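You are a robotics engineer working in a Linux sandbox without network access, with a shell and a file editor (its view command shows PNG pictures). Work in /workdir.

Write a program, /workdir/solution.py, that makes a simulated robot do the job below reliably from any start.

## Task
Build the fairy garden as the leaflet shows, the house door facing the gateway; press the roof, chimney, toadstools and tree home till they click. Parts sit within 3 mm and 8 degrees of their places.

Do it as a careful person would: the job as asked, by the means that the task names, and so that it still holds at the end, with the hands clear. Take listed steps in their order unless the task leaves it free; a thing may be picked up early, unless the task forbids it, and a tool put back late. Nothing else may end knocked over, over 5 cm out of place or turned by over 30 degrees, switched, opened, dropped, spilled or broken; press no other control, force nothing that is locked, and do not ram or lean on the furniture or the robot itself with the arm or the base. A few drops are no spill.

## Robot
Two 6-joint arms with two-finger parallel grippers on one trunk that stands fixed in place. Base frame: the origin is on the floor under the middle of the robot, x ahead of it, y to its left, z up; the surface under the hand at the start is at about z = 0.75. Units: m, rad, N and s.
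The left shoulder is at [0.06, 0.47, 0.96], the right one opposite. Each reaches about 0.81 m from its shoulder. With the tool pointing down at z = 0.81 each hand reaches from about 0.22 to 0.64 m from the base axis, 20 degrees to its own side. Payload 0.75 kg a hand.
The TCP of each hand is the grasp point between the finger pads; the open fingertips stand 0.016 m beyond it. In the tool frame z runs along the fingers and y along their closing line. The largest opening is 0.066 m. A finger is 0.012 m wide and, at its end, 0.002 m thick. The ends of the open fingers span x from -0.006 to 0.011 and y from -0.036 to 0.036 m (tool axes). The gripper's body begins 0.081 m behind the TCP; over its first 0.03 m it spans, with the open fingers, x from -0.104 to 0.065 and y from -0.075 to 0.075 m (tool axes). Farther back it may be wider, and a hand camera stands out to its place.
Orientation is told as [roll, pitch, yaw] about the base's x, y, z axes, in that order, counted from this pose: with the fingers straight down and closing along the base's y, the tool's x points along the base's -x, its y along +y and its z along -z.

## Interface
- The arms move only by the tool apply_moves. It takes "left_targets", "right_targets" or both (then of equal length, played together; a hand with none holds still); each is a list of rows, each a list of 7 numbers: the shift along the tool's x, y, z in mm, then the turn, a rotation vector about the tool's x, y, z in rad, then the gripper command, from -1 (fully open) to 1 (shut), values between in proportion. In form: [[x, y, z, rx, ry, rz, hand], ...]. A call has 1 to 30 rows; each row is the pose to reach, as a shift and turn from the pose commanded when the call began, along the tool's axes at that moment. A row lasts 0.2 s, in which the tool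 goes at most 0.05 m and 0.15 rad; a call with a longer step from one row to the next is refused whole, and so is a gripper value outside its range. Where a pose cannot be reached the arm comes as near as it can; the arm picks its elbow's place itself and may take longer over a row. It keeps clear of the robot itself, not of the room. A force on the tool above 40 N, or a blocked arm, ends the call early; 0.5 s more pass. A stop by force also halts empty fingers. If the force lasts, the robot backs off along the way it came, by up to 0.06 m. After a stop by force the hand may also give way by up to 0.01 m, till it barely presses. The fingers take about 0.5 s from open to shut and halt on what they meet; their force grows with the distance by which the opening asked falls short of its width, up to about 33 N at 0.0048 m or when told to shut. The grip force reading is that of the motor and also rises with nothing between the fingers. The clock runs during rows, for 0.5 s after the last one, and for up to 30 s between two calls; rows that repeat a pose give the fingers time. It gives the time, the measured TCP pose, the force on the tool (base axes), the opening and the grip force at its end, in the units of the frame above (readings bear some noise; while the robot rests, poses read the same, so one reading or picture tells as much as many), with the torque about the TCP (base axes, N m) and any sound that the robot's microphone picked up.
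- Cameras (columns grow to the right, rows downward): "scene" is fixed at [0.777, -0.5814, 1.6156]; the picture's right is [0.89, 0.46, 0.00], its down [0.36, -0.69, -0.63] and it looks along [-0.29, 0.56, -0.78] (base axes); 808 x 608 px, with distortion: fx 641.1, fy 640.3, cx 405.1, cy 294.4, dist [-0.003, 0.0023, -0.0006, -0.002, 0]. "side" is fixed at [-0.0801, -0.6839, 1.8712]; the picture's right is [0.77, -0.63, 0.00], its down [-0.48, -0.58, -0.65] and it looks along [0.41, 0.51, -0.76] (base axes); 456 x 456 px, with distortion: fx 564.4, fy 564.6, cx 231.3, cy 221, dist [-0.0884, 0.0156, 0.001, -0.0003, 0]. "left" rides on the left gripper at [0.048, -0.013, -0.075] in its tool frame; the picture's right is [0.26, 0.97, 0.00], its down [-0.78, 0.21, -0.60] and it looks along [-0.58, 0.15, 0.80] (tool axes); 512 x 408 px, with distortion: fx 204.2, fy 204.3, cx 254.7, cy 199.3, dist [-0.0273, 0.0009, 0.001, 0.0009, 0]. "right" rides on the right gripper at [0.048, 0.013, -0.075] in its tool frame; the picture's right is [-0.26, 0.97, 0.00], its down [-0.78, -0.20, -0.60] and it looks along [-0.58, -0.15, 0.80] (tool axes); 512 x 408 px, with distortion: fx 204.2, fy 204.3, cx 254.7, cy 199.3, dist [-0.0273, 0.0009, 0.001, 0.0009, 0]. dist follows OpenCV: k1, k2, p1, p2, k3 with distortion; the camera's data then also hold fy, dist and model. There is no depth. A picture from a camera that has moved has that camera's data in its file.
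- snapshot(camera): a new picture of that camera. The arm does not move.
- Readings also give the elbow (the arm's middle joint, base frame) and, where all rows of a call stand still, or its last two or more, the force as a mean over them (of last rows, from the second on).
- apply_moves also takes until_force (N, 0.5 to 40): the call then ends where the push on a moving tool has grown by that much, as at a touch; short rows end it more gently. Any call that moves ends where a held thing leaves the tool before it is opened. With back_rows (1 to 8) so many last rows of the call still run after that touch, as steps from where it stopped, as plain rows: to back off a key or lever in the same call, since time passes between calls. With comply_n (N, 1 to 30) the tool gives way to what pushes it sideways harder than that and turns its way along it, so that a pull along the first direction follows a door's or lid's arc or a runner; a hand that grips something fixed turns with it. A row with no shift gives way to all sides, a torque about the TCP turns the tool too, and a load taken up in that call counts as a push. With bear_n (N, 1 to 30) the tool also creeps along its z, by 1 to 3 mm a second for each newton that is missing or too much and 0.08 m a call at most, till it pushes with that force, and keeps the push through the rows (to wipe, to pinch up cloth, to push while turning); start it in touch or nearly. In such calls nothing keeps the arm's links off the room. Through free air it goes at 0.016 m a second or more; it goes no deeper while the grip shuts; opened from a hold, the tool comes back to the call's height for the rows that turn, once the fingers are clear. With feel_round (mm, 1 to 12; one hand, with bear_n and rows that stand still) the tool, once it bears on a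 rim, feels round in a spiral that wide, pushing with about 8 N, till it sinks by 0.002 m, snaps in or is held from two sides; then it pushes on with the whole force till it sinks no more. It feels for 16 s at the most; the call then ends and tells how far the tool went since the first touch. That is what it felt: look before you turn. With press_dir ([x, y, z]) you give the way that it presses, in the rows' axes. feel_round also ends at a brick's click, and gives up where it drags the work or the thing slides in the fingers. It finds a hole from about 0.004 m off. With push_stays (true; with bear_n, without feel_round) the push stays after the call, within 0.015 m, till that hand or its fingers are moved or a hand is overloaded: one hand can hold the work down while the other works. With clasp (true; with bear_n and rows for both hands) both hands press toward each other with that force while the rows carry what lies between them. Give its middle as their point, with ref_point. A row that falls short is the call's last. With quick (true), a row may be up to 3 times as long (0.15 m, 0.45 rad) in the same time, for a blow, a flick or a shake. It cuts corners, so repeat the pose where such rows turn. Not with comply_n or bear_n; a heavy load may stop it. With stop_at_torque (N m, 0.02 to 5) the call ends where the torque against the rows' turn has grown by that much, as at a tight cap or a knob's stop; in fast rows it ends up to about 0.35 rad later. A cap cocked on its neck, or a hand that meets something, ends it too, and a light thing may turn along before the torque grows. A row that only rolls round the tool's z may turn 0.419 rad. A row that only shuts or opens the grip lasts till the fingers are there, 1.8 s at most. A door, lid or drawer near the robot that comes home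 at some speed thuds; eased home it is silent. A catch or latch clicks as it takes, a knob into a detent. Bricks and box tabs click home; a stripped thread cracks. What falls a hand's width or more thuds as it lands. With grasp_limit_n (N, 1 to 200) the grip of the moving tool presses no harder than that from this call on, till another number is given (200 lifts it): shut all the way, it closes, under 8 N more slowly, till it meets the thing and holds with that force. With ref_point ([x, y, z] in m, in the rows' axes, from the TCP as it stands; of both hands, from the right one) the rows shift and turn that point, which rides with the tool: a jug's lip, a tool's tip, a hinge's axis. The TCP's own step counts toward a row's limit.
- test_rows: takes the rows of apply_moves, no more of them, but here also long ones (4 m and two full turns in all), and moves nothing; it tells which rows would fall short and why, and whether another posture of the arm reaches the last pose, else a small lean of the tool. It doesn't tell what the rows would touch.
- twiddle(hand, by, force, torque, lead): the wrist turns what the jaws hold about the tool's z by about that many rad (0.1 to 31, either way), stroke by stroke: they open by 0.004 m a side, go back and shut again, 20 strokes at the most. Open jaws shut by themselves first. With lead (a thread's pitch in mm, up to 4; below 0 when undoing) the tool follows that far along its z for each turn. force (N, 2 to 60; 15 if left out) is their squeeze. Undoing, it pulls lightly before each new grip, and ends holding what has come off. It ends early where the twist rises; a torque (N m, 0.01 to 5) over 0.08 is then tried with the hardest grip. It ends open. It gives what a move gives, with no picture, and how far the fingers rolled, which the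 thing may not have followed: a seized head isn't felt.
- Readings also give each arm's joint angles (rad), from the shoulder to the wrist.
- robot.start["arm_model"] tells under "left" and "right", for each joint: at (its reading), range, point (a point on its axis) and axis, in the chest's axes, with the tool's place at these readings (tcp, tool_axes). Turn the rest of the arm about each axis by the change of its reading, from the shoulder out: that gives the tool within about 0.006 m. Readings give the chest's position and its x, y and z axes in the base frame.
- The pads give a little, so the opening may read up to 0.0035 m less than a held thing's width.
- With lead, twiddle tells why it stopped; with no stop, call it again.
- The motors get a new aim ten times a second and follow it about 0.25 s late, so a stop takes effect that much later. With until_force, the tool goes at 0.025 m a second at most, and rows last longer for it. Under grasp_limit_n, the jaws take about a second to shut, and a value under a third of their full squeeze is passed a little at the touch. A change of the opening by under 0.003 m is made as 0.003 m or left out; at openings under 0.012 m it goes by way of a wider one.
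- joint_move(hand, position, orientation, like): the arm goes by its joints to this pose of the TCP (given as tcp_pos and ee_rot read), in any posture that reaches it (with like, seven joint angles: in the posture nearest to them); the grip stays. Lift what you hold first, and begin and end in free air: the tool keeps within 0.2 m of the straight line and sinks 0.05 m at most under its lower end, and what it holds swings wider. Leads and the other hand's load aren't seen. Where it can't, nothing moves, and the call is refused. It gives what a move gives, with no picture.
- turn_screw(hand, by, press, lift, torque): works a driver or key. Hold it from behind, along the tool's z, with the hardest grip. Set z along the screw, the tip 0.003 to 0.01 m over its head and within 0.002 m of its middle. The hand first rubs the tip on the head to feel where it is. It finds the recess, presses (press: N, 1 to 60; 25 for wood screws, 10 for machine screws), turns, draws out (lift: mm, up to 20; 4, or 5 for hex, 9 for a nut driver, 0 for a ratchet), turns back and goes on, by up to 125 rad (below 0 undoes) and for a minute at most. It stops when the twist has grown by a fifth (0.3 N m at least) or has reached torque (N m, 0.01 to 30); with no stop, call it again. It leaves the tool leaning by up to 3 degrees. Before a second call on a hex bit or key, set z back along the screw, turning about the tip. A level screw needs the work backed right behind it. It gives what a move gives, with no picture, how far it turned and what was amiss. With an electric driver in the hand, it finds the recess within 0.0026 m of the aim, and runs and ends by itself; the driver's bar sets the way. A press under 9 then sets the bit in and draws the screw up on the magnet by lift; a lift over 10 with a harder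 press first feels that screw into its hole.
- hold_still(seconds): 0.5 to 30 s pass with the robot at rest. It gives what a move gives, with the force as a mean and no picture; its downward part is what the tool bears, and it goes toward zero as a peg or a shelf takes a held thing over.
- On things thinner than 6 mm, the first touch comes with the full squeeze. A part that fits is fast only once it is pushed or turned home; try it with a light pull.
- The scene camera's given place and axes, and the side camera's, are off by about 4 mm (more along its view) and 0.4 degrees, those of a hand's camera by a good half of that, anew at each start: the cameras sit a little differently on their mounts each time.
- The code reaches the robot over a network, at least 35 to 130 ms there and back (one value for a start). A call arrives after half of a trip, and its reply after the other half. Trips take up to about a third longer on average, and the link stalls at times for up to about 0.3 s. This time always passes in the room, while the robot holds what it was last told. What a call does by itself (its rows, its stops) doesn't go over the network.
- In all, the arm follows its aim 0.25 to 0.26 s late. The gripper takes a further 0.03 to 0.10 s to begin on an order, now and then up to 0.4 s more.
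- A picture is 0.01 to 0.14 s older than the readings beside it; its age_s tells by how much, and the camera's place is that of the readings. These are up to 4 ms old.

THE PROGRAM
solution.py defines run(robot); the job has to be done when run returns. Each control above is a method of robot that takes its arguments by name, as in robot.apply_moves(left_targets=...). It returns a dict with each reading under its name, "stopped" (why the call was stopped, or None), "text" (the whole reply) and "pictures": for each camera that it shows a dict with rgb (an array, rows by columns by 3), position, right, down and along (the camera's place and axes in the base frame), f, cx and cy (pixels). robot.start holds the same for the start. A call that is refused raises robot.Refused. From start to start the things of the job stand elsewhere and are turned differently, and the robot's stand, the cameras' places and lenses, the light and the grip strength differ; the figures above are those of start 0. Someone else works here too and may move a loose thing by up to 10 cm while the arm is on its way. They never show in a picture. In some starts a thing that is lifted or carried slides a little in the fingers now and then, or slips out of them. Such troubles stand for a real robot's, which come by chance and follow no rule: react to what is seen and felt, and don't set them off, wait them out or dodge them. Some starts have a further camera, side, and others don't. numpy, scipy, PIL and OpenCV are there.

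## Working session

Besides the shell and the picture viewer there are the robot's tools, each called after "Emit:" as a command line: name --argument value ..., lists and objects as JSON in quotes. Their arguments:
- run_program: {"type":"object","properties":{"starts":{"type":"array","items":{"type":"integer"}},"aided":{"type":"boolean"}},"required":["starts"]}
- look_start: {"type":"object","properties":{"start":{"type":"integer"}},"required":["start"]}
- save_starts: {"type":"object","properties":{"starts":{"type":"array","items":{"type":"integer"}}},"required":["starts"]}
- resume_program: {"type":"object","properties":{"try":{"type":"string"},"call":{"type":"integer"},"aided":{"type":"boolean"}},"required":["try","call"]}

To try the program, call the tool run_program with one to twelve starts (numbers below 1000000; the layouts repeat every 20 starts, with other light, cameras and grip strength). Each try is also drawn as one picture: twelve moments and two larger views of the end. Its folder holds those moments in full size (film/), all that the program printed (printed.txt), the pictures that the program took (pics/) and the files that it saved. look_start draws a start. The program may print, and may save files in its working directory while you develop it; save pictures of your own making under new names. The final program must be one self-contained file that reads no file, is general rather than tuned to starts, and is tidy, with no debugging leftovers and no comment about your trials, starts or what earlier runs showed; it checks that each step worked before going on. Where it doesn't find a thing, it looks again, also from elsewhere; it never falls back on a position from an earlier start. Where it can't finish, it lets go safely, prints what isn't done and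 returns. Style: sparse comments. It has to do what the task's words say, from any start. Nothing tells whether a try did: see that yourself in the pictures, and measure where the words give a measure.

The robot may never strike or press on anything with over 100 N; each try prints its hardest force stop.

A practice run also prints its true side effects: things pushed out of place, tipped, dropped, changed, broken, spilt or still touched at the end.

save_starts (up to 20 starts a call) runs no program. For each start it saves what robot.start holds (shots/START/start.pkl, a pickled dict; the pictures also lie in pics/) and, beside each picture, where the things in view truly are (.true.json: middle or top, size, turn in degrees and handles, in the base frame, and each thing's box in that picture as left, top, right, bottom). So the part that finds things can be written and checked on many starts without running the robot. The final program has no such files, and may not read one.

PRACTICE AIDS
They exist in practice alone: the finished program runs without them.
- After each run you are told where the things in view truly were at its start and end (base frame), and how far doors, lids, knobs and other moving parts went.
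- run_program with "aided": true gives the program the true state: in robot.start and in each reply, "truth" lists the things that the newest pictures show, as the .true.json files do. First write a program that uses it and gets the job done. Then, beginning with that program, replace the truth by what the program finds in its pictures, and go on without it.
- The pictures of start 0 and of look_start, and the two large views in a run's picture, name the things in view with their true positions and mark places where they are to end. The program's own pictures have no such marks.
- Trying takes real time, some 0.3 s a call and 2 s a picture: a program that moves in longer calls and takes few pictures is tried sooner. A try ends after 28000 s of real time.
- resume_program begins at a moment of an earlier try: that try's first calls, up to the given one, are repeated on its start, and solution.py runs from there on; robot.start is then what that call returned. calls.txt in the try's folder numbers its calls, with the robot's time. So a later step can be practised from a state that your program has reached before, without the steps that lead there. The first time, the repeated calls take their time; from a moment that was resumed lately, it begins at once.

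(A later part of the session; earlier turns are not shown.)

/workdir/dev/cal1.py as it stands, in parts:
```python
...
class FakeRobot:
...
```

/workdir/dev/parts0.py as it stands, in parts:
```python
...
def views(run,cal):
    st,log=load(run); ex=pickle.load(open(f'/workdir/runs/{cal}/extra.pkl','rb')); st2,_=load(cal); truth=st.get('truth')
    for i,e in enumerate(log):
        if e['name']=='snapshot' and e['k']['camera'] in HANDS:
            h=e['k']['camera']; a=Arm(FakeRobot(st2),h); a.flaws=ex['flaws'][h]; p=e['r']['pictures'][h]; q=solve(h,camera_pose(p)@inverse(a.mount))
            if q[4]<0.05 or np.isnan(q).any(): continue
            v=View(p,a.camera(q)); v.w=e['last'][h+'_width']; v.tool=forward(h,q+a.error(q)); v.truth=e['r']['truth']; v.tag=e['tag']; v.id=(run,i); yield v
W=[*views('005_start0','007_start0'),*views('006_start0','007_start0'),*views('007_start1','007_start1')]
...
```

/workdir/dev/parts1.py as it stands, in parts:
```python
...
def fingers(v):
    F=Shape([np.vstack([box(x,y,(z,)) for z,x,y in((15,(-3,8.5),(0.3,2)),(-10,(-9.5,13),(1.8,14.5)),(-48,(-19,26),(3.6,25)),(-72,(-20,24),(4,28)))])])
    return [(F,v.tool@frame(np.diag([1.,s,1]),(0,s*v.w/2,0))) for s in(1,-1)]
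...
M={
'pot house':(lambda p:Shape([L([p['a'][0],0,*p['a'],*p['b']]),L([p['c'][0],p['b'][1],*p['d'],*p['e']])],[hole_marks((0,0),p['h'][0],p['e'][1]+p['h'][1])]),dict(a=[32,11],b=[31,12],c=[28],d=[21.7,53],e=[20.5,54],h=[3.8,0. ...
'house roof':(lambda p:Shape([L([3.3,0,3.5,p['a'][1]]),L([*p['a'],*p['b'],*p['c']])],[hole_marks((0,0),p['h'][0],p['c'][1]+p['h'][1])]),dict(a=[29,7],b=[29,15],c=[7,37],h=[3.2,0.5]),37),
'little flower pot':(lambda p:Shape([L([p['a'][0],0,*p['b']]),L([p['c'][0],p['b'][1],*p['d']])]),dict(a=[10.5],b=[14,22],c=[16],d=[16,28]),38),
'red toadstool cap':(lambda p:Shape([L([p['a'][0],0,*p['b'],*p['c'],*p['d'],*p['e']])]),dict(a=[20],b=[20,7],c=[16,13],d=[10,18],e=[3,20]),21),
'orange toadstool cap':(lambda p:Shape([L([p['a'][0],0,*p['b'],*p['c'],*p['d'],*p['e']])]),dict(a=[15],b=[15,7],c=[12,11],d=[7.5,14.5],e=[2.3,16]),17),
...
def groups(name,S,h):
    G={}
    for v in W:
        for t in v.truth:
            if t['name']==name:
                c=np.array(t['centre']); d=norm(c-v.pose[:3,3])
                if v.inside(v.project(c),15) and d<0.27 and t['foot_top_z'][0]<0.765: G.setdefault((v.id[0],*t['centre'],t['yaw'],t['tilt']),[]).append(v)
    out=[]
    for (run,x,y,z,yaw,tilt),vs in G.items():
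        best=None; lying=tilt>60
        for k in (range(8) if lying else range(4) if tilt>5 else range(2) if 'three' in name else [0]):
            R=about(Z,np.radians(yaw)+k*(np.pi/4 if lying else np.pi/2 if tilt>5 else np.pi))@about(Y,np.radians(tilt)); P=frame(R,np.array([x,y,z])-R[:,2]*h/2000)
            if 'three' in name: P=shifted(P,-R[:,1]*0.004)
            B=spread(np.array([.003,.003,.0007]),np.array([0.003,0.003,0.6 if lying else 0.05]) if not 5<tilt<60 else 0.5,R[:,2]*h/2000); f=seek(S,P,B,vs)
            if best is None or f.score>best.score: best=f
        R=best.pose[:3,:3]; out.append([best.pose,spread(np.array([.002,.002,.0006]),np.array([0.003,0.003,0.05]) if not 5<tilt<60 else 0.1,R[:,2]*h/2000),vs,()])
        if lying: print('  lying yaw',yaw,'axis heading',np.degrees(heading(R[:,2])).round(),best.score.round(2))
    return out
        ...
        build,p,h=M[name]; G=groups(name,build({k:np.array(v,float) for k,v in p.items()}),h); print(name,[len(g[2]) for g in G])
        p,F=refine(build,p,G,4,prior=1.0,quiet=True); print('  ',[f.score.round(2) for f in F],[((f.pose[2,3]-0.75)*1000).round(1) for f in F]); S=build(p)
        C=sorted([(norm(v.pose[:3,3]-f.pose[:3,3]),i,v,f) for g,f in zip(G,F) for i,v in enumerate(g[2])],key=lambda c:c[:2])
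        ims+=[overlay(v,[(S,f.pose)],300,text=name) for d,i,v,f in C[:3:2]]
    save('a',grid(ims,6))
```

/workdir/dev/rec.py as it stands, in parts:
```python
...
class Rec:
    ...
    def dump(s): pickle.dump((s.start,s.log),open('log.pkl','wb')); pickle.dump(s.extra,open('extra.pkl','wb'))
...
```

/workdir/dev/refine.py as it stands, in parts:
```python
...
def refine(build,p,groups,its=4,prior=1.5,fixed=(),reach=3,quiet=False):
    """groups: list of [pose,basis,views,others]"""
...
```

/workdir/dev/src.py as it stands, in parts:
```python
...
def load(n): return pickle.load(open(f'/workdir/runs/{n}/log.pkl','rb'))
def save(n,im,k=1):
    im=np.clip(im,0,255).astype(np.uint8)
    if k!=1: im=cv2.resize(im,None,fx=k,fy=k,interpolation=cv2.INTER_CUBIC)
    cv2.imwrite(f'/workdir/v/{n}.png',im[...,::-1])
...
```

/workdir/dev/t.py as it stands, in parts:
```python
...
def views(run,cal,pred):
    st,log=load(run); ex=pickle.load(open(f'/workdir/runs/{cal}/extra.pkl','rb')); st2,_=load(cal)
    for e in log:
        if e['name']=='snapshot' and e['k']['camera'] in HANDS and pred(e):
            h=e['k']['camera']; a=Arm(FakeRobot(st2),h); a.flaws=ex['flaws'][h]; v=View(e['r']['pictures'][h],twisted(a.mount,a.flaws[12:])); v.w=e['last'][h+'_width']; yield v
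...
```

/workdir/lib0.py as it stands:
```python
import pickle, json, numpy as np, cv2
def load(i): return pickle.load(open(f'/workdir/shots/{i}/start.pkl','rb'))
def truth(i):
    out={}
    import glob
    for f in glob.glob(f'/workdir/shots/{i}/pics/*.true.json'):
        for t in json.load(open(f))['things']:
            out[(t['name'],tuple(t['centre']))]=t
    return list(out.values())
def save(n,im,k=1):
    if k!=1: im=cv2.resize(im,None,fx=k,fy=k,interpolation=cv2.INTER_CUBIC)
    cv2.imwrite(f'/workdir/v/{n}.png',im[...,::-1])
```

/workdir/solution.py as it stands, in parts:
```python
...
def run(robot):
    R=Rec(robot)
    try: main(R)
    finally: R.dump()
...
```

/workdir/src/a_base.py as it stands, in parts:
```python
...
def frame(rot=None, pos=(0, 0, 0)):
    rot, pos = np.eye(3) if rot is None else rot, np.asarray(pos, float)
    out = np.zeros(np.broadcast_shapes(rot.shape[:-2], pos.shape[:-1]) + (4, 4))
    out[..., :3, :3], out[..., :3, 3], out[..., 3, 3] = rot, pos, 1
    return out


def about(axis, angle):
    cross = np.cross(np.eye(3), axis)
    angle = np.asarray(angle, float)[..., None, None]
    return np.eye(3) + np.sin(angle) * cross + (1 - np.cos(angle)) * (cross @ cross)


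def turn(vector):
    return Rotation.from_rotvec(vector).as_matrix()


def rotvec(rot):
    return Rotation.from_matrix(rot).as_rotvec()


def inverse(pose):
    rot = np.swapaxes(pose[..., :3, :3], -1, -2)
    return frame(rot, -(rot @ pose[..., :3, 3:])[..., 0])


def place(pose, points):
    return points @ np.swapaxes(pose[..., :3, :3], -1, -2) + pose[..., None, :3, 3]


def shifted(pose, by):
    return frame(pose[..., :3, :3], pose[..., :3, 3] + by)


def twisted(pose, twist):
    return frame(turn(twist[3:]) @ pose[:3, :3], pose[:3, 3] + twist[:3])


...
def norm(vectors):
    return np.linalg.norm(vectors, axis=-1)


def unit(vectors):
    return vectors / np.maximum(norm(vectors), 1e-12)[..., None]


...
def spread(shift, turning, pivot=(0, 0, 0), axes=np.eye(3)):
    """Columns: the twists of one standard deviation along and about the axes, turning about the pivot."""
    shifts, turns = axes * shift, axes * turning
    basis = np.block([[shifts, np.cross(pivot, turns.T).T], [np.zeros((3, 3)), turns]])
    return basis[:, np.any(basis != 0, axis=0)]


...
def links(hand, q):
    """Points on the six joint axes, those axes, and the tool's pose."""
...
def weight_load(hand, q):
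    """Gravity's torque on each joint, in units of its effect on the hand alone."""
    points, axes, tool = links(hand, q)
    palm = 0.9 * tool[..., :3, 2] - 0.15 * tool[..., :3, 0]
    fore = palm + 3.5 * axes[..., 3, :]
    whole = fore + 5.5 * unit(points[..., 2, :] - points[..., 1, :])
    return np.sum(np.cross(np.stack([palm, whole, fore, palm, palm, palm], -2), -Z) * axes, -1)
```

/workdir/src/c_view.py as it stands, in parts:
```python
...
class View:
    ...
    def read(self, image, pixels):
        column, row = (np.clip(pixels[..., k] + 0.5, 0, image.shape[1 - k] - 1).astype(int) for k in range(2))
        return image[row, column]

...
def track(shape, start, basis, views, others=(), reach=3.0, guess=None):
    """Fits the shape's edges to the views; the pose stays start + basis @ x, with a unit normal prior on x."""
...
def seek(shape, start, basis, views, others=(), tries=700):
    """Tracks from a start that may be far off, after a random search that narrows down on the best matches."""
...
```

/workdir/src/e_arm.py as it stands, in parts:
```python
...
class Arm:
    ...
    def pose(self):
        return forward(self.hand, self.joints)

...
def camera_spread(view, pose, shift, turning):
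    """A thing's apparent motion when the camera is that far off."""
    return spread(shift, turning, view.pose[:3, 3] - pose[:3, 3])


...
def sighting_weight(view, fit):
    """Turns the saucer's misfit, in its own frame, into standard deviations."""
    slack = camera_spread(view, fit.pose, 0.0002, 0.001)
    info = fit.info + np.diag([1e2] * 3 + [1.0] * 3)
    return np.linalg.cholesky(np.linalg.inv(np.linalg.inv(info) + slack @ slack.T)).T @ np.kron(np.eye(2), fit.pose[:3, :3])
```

View /workdir/v/a.png

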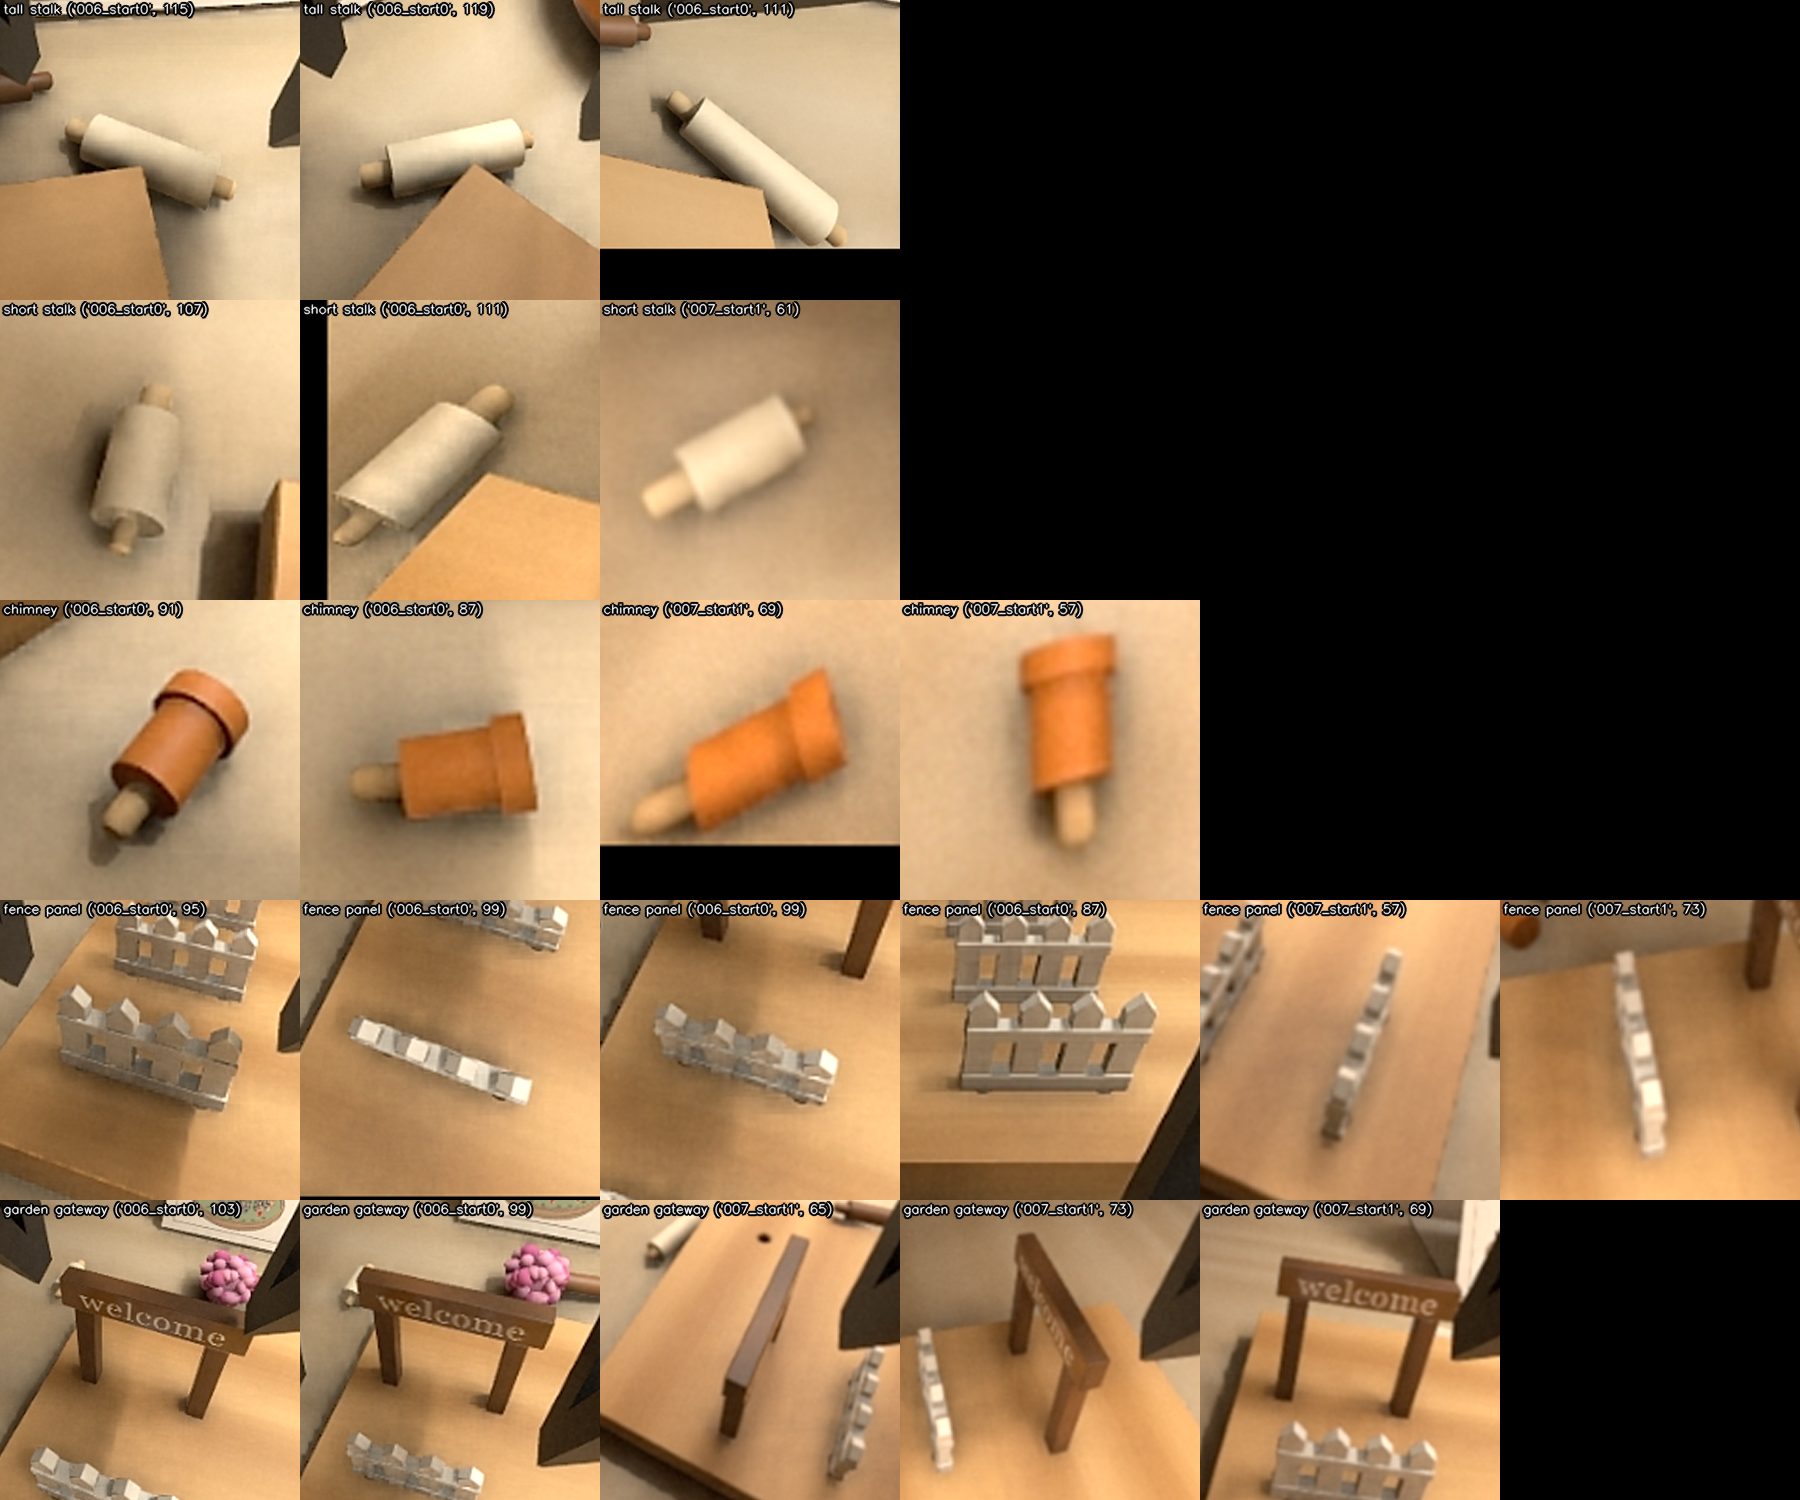

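```bash
cd /workdir/dev; sed -i 's/\[f.score.round(2) for f in F\],\[((f.pose\[2,3\]-0.75)\*1000).round(1) for f in F\]/np.array([f.score for f in F]),np.array([(f.pose[2,3]-0.75)*1000 for f in F])/; s/best.score.round(2)/round(best.score,2)/' parts1.py; rm ../v/a.png; time python parts1.py | tail -32
```

```text
a 14.72; b 14.75 6.86; c 13.24 10.56; d 8.10? 15.18?; e 2.30? 16.00?
   [0.56 0.61 0.87 0.7 ] [ 0.67  3.53  1.94 -0.42]
round stepping stone [9, 3, 3]
a 11.95 15.88
   [0.73 0.   0.6 ] [-2.25 -0.5  -2.59]
square stepping stone [4, 3, 2]
a 15.39 15.41
   [0.71 0.81 0.71] [-0.01  0.38  0.45]
three-sided stepping stone [6, 2, 1, 2, 1]
a 16.38 15.44
   [0.64 0.77 0.77 0.   0.6 ] [-0.15  0.66 -0.64 -0.5  -1.47]
  lying yaw 162.0 axis heading -86.0 0.78
  lying yaw 57.0 axis heading -53.0 0.59
chimney [2, 3]
a 2.27 7.84; b 5.87 21.68; c 7.37 26.66
   [0.86 0.67] [5.55 8.29]
  lying yaw 53.0 axis heading -127.0 0.61
  lying yaw -15.0 axis heading 74.0 0.48
tall stalk [5, 1]
a 3.44 8.49; b 7.47; c 7.43 48.75; d 2.86 54.60
   [0.62 0.48] [7.11 7.17]
  lying yaw -4.0 axis heading 176.0 0.62
  lying yaw -162.0 axis heading 17.0 0.68
short stalk [4, 2]
a 3.25 8.62; b 7.00; c 7.22 30.99; d 1.90 36.72
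   [0.64 0.71] [7.76 8.93]
fence panel [3, 4, 5, 4, 4, 5]
a 13.63 3.89 2.25; t 32.61 36.58; r 7.23 11.90 25.25 27.60; w 24.75 2.86
   [0.77 0.78 0.74 0.63 0.66 0.65] [13.16 13.01 12.56 15.05 14.98 15.05]
garden gateway [4, 5]
a 3.89 3.51 8.34; b 33.64 3.88 58.73 71.89
   [0.86 0.77] [11.22 13.87]
real	0m14.965s
user	0m14.564s
sys	0m0.381s
```

View /workdir/v/a.png

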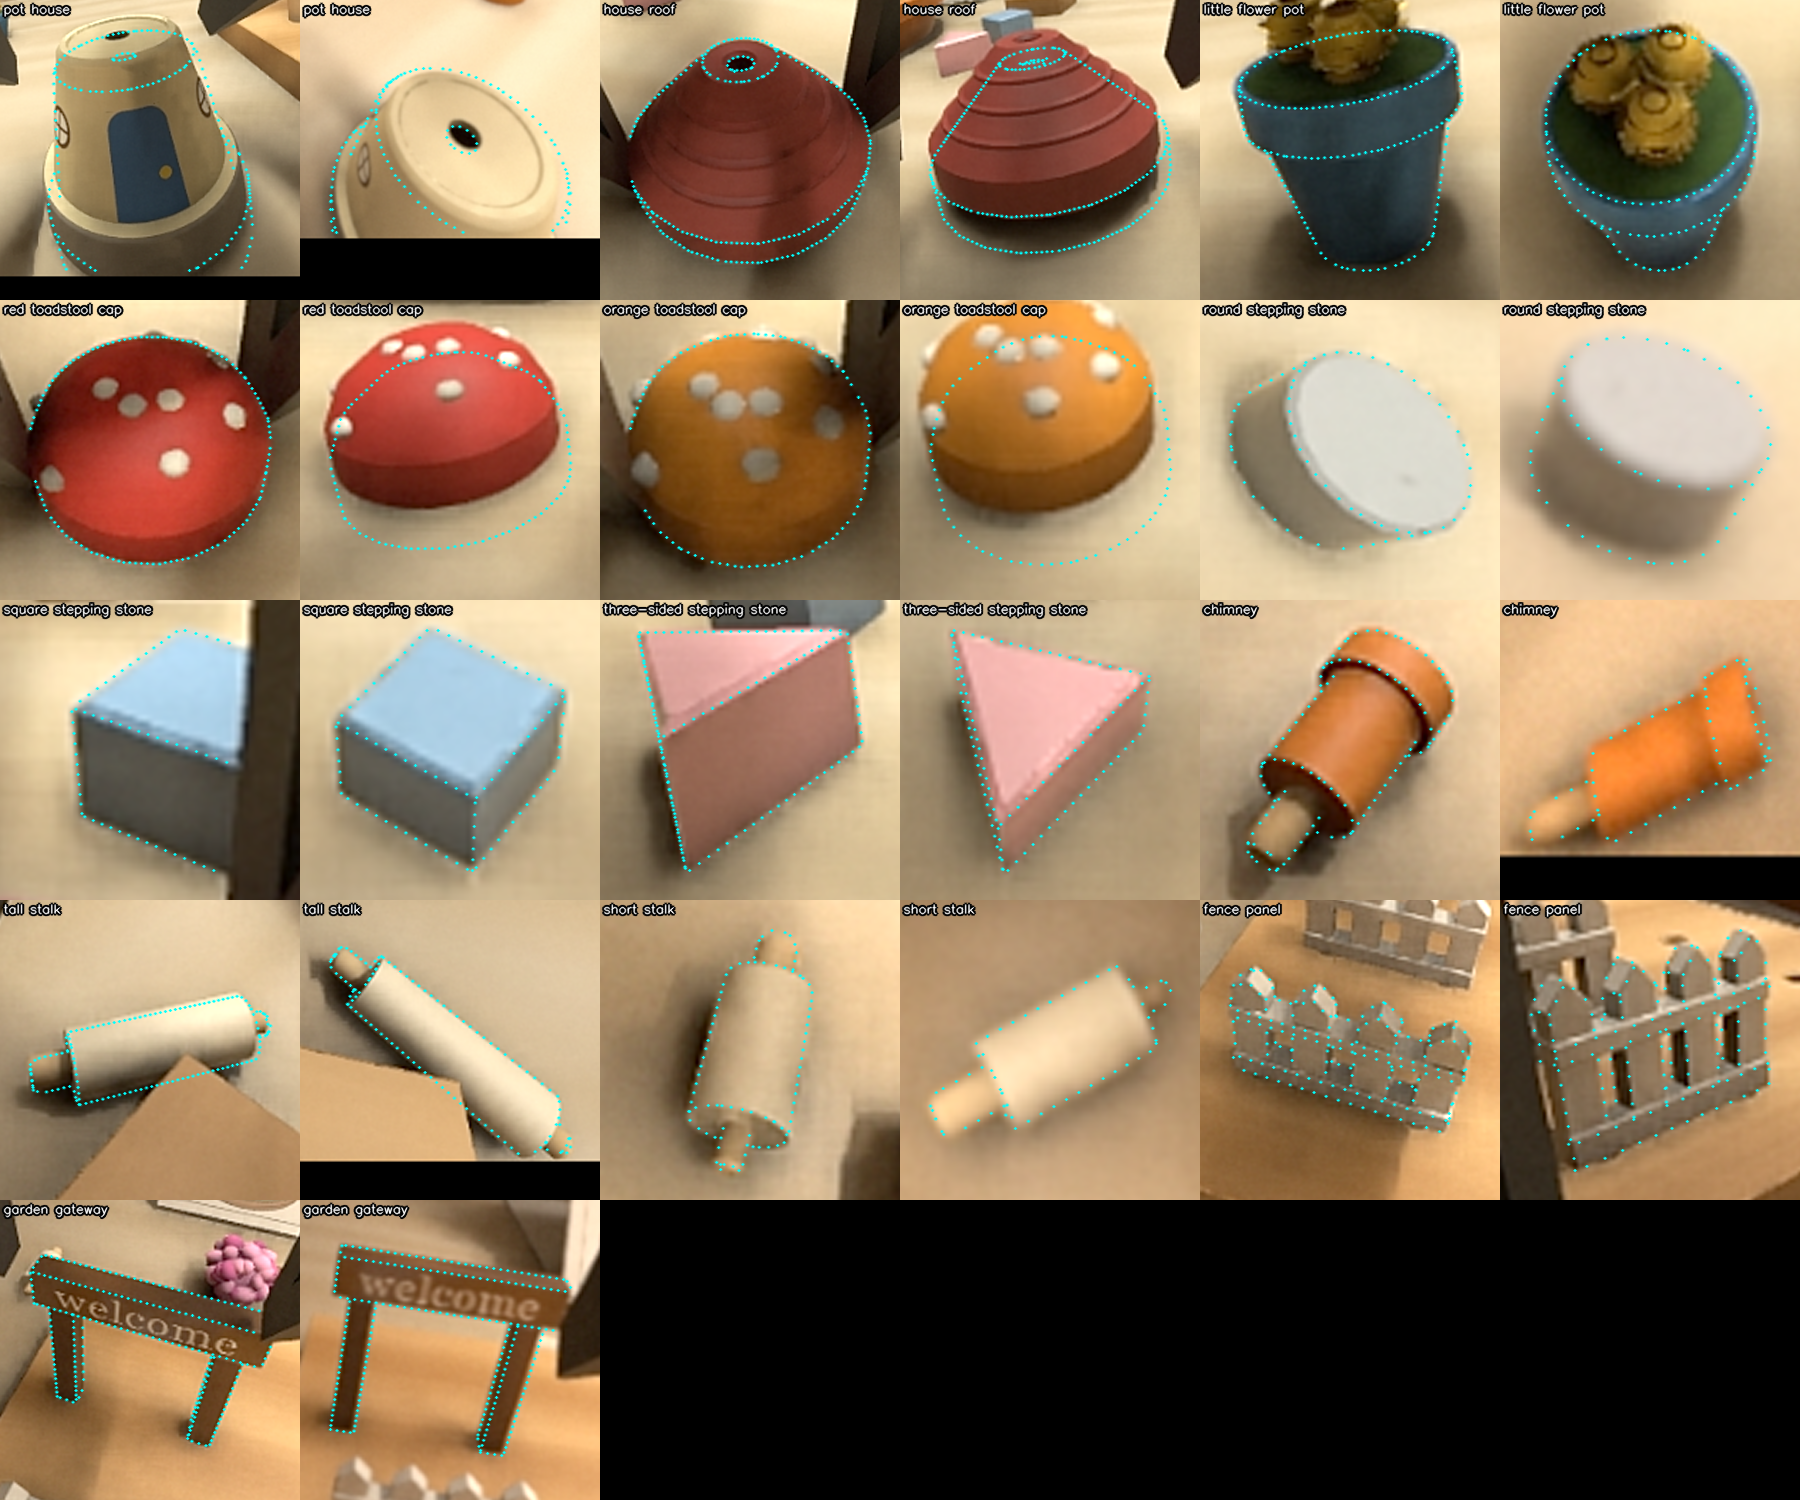

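```bash
cd /workdir/dev; python - <<'E'
s=open('parts0.py').read()
s=s.replace("if q[4]<0.05 or np.isnan(q).any(): continue","if e['last'][h+'_joint angles'][5]<0.2 or np.isnan(q).any(): continue").replace("v.tag=e['tag'];","v.tag=e['tag']; v.q=q; v.h=h;")
open('parts0.py','w').write(s)
s=open('parts1.py').read()
s=s.replace("spread(np.array([.002,.002,.0006])","spread(np.array([.002,.002,.002])").replace("        if lying: print","        out[-1].append((run,x,y,z,h))\n        if 0: print").replace("p,F=refine(build,p,G,4,prior=1.0,quiet=True); print('  ',np.array([f.score for f in F]),np.array([(f.pose[2,3]-0.75)*1000 for f in F]));","p,F=refine(build,p,[g[:4] for g in G],5,prior=1.0,quiet=True); print('  ',*[f'{g[4][0][-1]}{g[2][0].h[0]} {g[4][1:3]} {f.score:.2f} {((place(f.pose,Z*h/2000)[0]-g[4][1:4])*1000).round(1)}' for g,f in zip(G,F) if len(g[2])>1]); PP[name]=p;").replace("    ims=[]\n","    ims=[]; PP={}\n").replace("    save('a'","    pickle.dump(PP,open('dims.pkl','wb')); save('a'")
open('parts1.py','w').write(s)
E
python parts1.py
```

```text
pot house [1, 1, 5]
a 31.31 11.30; b 30.84 14.32; c 27.54; d 20.75 52.33; e 20.03 53.49; h 3.13 1.58
   1r (0.617, -0.259) 0.38 [-5.7 -2.5 -1.9]
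house roof [2, 1, 1, 1, 2]
a 28.60 6.91; b 29.02 15.66; c 8.06 36.59; h 3.61 1.02
   0r (0.426, -0.239) 0.82 [-4.1  2.3  0.6] 1r (0.579, -0.055) 0.78 [-3.2 -2.5 -1. ]
little flower pot [2, 1, 4]
a 9.11; b 14.46 20.62; c 15.99; d 15.31 27.19
   0r (0.708, -0.285) 0.76 [-2.2  2.7 -1.1] 1r (0.742, -0.253) 0.57 [-3.3 -4.  -0.4]
red toadstool cap [2, 1, 3, 2]
a 19.69; b 20.00 7.09; c 16.94 13.27; d 10.69? 17.58?; e 3.04? 20.03?
   0r (0.358, -0.066) 0.91 [-5.4  2.7  2. ] 0l (0.358, -0.066) 0.92 [-1.4  2.5  0.4] 1r (0.414, -0.182) 0.82 [-5.4 -1.6  1.2]
orange toadstool cap [1, 1, 2]
a 14.86; b 14.81 6.75?; c 12.09? 10.83?; d 8.12? 14.91?; e 2.30? 16.00?
   1r (0.656, -0.396) 0.71 [-5.2 -4.4 -1.1]
round stepping stone [8, 1, 3]
a 11.94 15.79
   0r (0.436, -0.342) 0.73 [-3.5  1.7 -1.7] 1r (0.518, -0.163) 0.60 [-3.3 -3.6 -1.9]
square stepping stone [3, 3, 2]
a 15.38 15.27
   0r (0.556, -0.168) 0.85 [-5.3  1.9  0.9] 0r (0.556, -0.168) 0.80 [-4.4  2.9  1.1] 1l (0.344, 0.173) 0.71 [-2.7 -1.7  1.2]
three-sided stepping stone [4, 2, 1, 2, 1]
a 16.38 15.41
   0r (0.507, -0.161) 0.81 [-0.3  1.7  0.3] 0r (0.507, -0.161) 0.77 [0.2 2.3 1.2] 0l (0.507, -0.154) 0.00 [ 3.9 -0.8  0. ]
chimney [2, 3]
a 2.33 7.84; b 5.87 21.66; c 7.37 26.72
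   0l (0.354, 0.378) 0.87 [-3.7  1.4  1. ] 1l (0.506, 0.451) 0.68 [-3.7 -2.1  4. ]
tall stalk [5, 1]
a 3.47 8.56; b 7.50; c 7.39 48.88; d 2.92 54.64
   0l (0.626, 0.196) 0.62 [-2.4  2.2  0. ]
short stalk [4, 2]
a 3.18 8.33; b 6.97; c 7.18 30.58; d 1.78 36.29
   0l (0.628, 0.397) 0.64 [-3.6  1.8  0.8] 1l (0.371, 0.38) 0.70 [-2.6 -1.5  2. ]
fence panel [3, 4, 5, 4, 4, 5]
a 13.62 3.88 2.24; t 32.49 36.50; r 7.04 11.84 25.66 27.50; w 24.73 2.88
   0l (0.422, 0.335) 0.77 [-3.2  1.1  1.2] 0l (0.467, 0.333) 0.77 [-3.3  1.   1.1] 0l (0.512, 0.331) 0.73 [-3.1  0.9  1.2] 1l (0.452, 0.365) 0.63 [-3.5 -1.7  3. ] 1l (0.497, 0.363) 0.66 [-3.7 -1.1  3. ] 1l (0.542, 0.362) 0.66 [-3.4 -1.2  3.1]
garden gateway [4, 5]
a 3.90 3.49 8.33; b 33.63 3.88 58.79 71.95
   0l (0.557, 0.329) 0.86 [-3.1  0.8 -0.8] 1l (0.587, 0.36) 0.77 [-3.8 -0.9  1.9]
```

```bash
cd /workdir/dev; cat > cal2.py <<'E'
from parts1 import *
import lib0
PP=pickle.load(open('dims.pkl','rb')); O=[]
for name in M:
    if 'three' in name or 'roof' in name: continue
    build,_,h=M[name]; S=build(PP[name])
    for g in groups(name,S,h):
        f0=track(S,g[0],g[1],g[2]); run,x,y,z,_=g[4]
        for v in g[2]:
            f=track(S,f0.pose,spread(0.004,0),[v]); c=place(f.pose,Z*h/2000)[0]; d=c-v.pose[:3,3]
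            if f.score<0.6 or f.count<40 or norm(d)>0.22: continue
            C=np.linalg.inv(f.info[:3,:3]+np.eye(3)*1e4)+np.eye(3)*0.0005**2+np.outer(d,d)*0.015**2; R=v.pose[:3,:3]
            O.append((int(run[-1]),v.h,v.q,R.T@d,np.linalg.cholesky(np.linalg.inv(C)).T,np.array([x,y,z]),name))
SG=[]; MT={}
for i in range(3):
    st2,_=load(f'007_start{i}'); ex=pickle.load(open(f'/workdir/runs/007_start{i}/extra.pkl','rb')); S0=ex['S'][0]
    for h in HANDS: MT[i,h]=Arm(FakeRobot(st2),h)
    for v in [*views(f'004_start{i}',f'007_start{i}'),*views(f'007_start{i}',f'007_start{i}')]:
        if v.tag.startswith('hull') : continue
        v.screens=fingers(v); f=seek(SAUCER,S0,camera_spread(v,S0,0.002,0.008),[v])
        if f.score>0.7 and f.count>120 and norm(v.pose[:3,3]-S0[:3,3])<0.36: SG.append((i,v.h,v.q,inverse(f.pose)@v.pose,sighting_weight(v,f)))
TS=[[t for t in lib0.truth(i) if t['name']=='garden saucer'][0] for i in range(3)]
pickle.dump((O,SG,{k:a.mount for k,a in MT.items()},TS),open('cal2.pkl','wb')); print(len(O),len(SG))
E
python cal2.py; cat > cal3.py <<'E'
from src import *
O,SG,MT,TS=pickle.load(open('cal2.pkl','rb'))
def cam(i,h,q,fl,g,base):
    q=q+fl[:6]+(fl[6:12]+g[2:8])*weight_load(h,q); pts,ax,tool=links(h,q)
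    tool=shifted(tool,unit(pts[:,2]-pts[:,1])*(g[8]+base[6])+ax[:,3]*(g[9]+base[7]))
    B=frame(pos=SHOULDER[h])@frame(turn(base[3:6]),base[:3])@frame(pos=-SHOULDER[h])
    return B@tool@twisted(MT[i,h],fl[12:])
A={k:[np.array(c) for c in zip(*[s[2:] for s in SG if s[:2]==k])] for k in MT}
B={k:[np.array(c) for c in zip(*[s[2:6] for s in O if s[:2]==k])] for k in MT}
def fit(gs,bs,anchor=0.0004,parts=True):
    def un(x): return x[:108].reshape(6,18)*FLAWS,x[108:117].reshape(3,3)*[anchor,anchor,0.006],x[117:127]*gs,x[127:].reshape(6,8)*bs
    def res(x,sep=False):
        F,S,g,base=un(x); a=[];b=[]
        for k,fl,bb in zip(MT,F,base):
            i,h=k; P=frame(about(Z,np.radians(TS[i]['yaw'])+S[i,2]),[*(TS[i]['centre'][:2]+S[i,:2]),TABLE+g[0]])
            q,seen,w=A[k]; seen=frame(seen[:,:3,:3],seen[:,:3,3]*(1+g[1])-Z*0.03*g[1]); off=seen@inverse(cam(i,h,q,fl,g,bb))@P
            a.append(np.einsum('nij,nj->ni',w,np.c_[off[:,:3,3],rotvec(off[:,:3,:3])]).ravel())
            if B[k] and (parts or sep):
                q,d,w,c=B[k]; C=cam(i,h,q,fl,g,bb); e=np.einsum('nij,nj->ni',C[:,:3,:3],d)+C[:,:3,3]-c; b.append(e if sep else np.einsum('nij,nj->ni',w,e).ravel())
        return (np.concatenate(a),b) if sep else np.concatenate([x,*a,*b])
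    r=least_squares(res,np.zeros(175),loss='soft_l1',f_scale=3,max_nfev=10); a,b=res(r.x,True); F,S,g,base=un(r.x)
    print('cost',round(r.cost),'saucer rms',a.std().round(2),'parts',[np.median(e*1000,0).round(1).tolist() for e in b],'g',g*1000,'S',S[:,:2].ravel()*1000); return F,base
z=1e-9
fit(z,z); fit(np.array([.003,.01]+[z]*8),z); F,_=fit(np.array([.003,.01,z,.003,.003,.01,.01,.01,z,z]),z); print(F*1000)
F,b=fit(np.array([.003,.01,z,.003,.003,.01,.01,.01,.003,.003]),np.array([.002]*3+[.005]*3+[.001]*2)); print(b*1000)
E
time python cal3.py
```

```text
58 109
cost 515 saucer rms 0.9 parts [[0.1, 0.1, 0.4], [-1.0, -0.3, 0.6], [-1.4, 0.7, 2.5], [-1.0, -3.3, 0.3]] g [-0.  0. -0.  0. -0.  0. -0. -0. -0.  0.] S [-0.26 -0.02 -0.39 -0.31  0.01  0.08]
cost 467 saucer rms 0.82 parts [[0.1, -0.1, 0.5], [-1.1, -0.2, 0.6], [-1.2, 0.0, 2.4], [-1.6, -3.0, 0.4]] g [ 0.04 -0.55 -0.    0.   -0.   -0.    0.    0.    0.   -0.  ] S [-0.53 -0.05 -1.42 -1.12 -0.19  0.05]
cost 469 saucer rms 0.83 parts [[0.1, -0.0, 0.4], [-1.1, -0.2, 0.6], [-1.2, 0.2, 2.4], [-1.4, -3.0, 0.3]] g [ 0.02 -0.47 -0.   -0.16 -0.08 -0.83  2.53 -0.24  0.    0.  ] S [-0.46 -0.04 -1.2  -0.92 -0.05  0.07]
[[  4.59   6.64  -4.92  -7.66  13.3   16.66  -0.    -0.13  -0.19  -1.01   0.91   0.1    0.38   0.02  -0.42  -2.17   4.78   0.08]
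 [ -5.51   9.63  -7.96   4.56   9.69 -30.36   0.    -0.34   0.58  -0.83  -0.22   0.19  -2.52   0.27   1.57  -3.06   0.23  -0.36]
 [ 17.61  -1.34  -4.61 -39.98  17.63 -70.54   0.     0.2   -0.19   0.1    5.99  -0.18   3.15   1.97  -1.37   0.17   4.3   -0.96]
 [ -6.9   -0.13   6.31 -10.77  29.89 -51.43   0.    -0.48   0.06  -1.21  -2.62   0.03   1.24  -0.84   1.12  -4.85   1.22  -0.09]
 [  1.85  -0.35  -5.23  -5.71   9.45 -59.9    0.     0.53  -0.38   1.09  -0.75  -0.2    0.98  -0.1    1.58  -0.58  -1.35  -0.4 ]
 [-26.86  -4.28   0.76  60.26  21.81 -16.45   0.     0.2    0.11   1.73  -2.83   0.04   1.89   0.32  -2.02  -2.78  -0.43  -0.07]]
cost 1191 saucer rms 1.75 parts [[0.4, 0.2, 0.2], [-0.9, -0.5, 0.5], [-1.0, 1.6, 1.6], [-0.6, -3.4, -0.8]] g [-0.37 -0.98  0.   -0.13  0.66  0.71  3.01 -0.05  0.22  0.34] S [-0.03 -0.01 -0.01 -0.01  0.01  0.03]
[[ 0.25 -0.13 -0.05  0.52 -0.03  0.11  0.02  0.06]
 [ 0.9   0.46 -0.16 -0.91  0.08 -0.13  0.1   0.19]
 [ 0.09  0.42  0.23 -0.71 -0.13  0.61  0.02 -0.09]
 [ 0.34 -0.21 -0.   -0.45 -0.32 -0.18 -0.03 -0.  ]
 [ 0.07 -0.19 -0.06  0.04  0.25  0.05  0.    0.03]
 [-0.25 -0.62  0.24  0.81 -0.1  -0.68 -0.08 -0.15]]
real	0m41.633s
user	0m44.893s
sys	0m0.090s
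```

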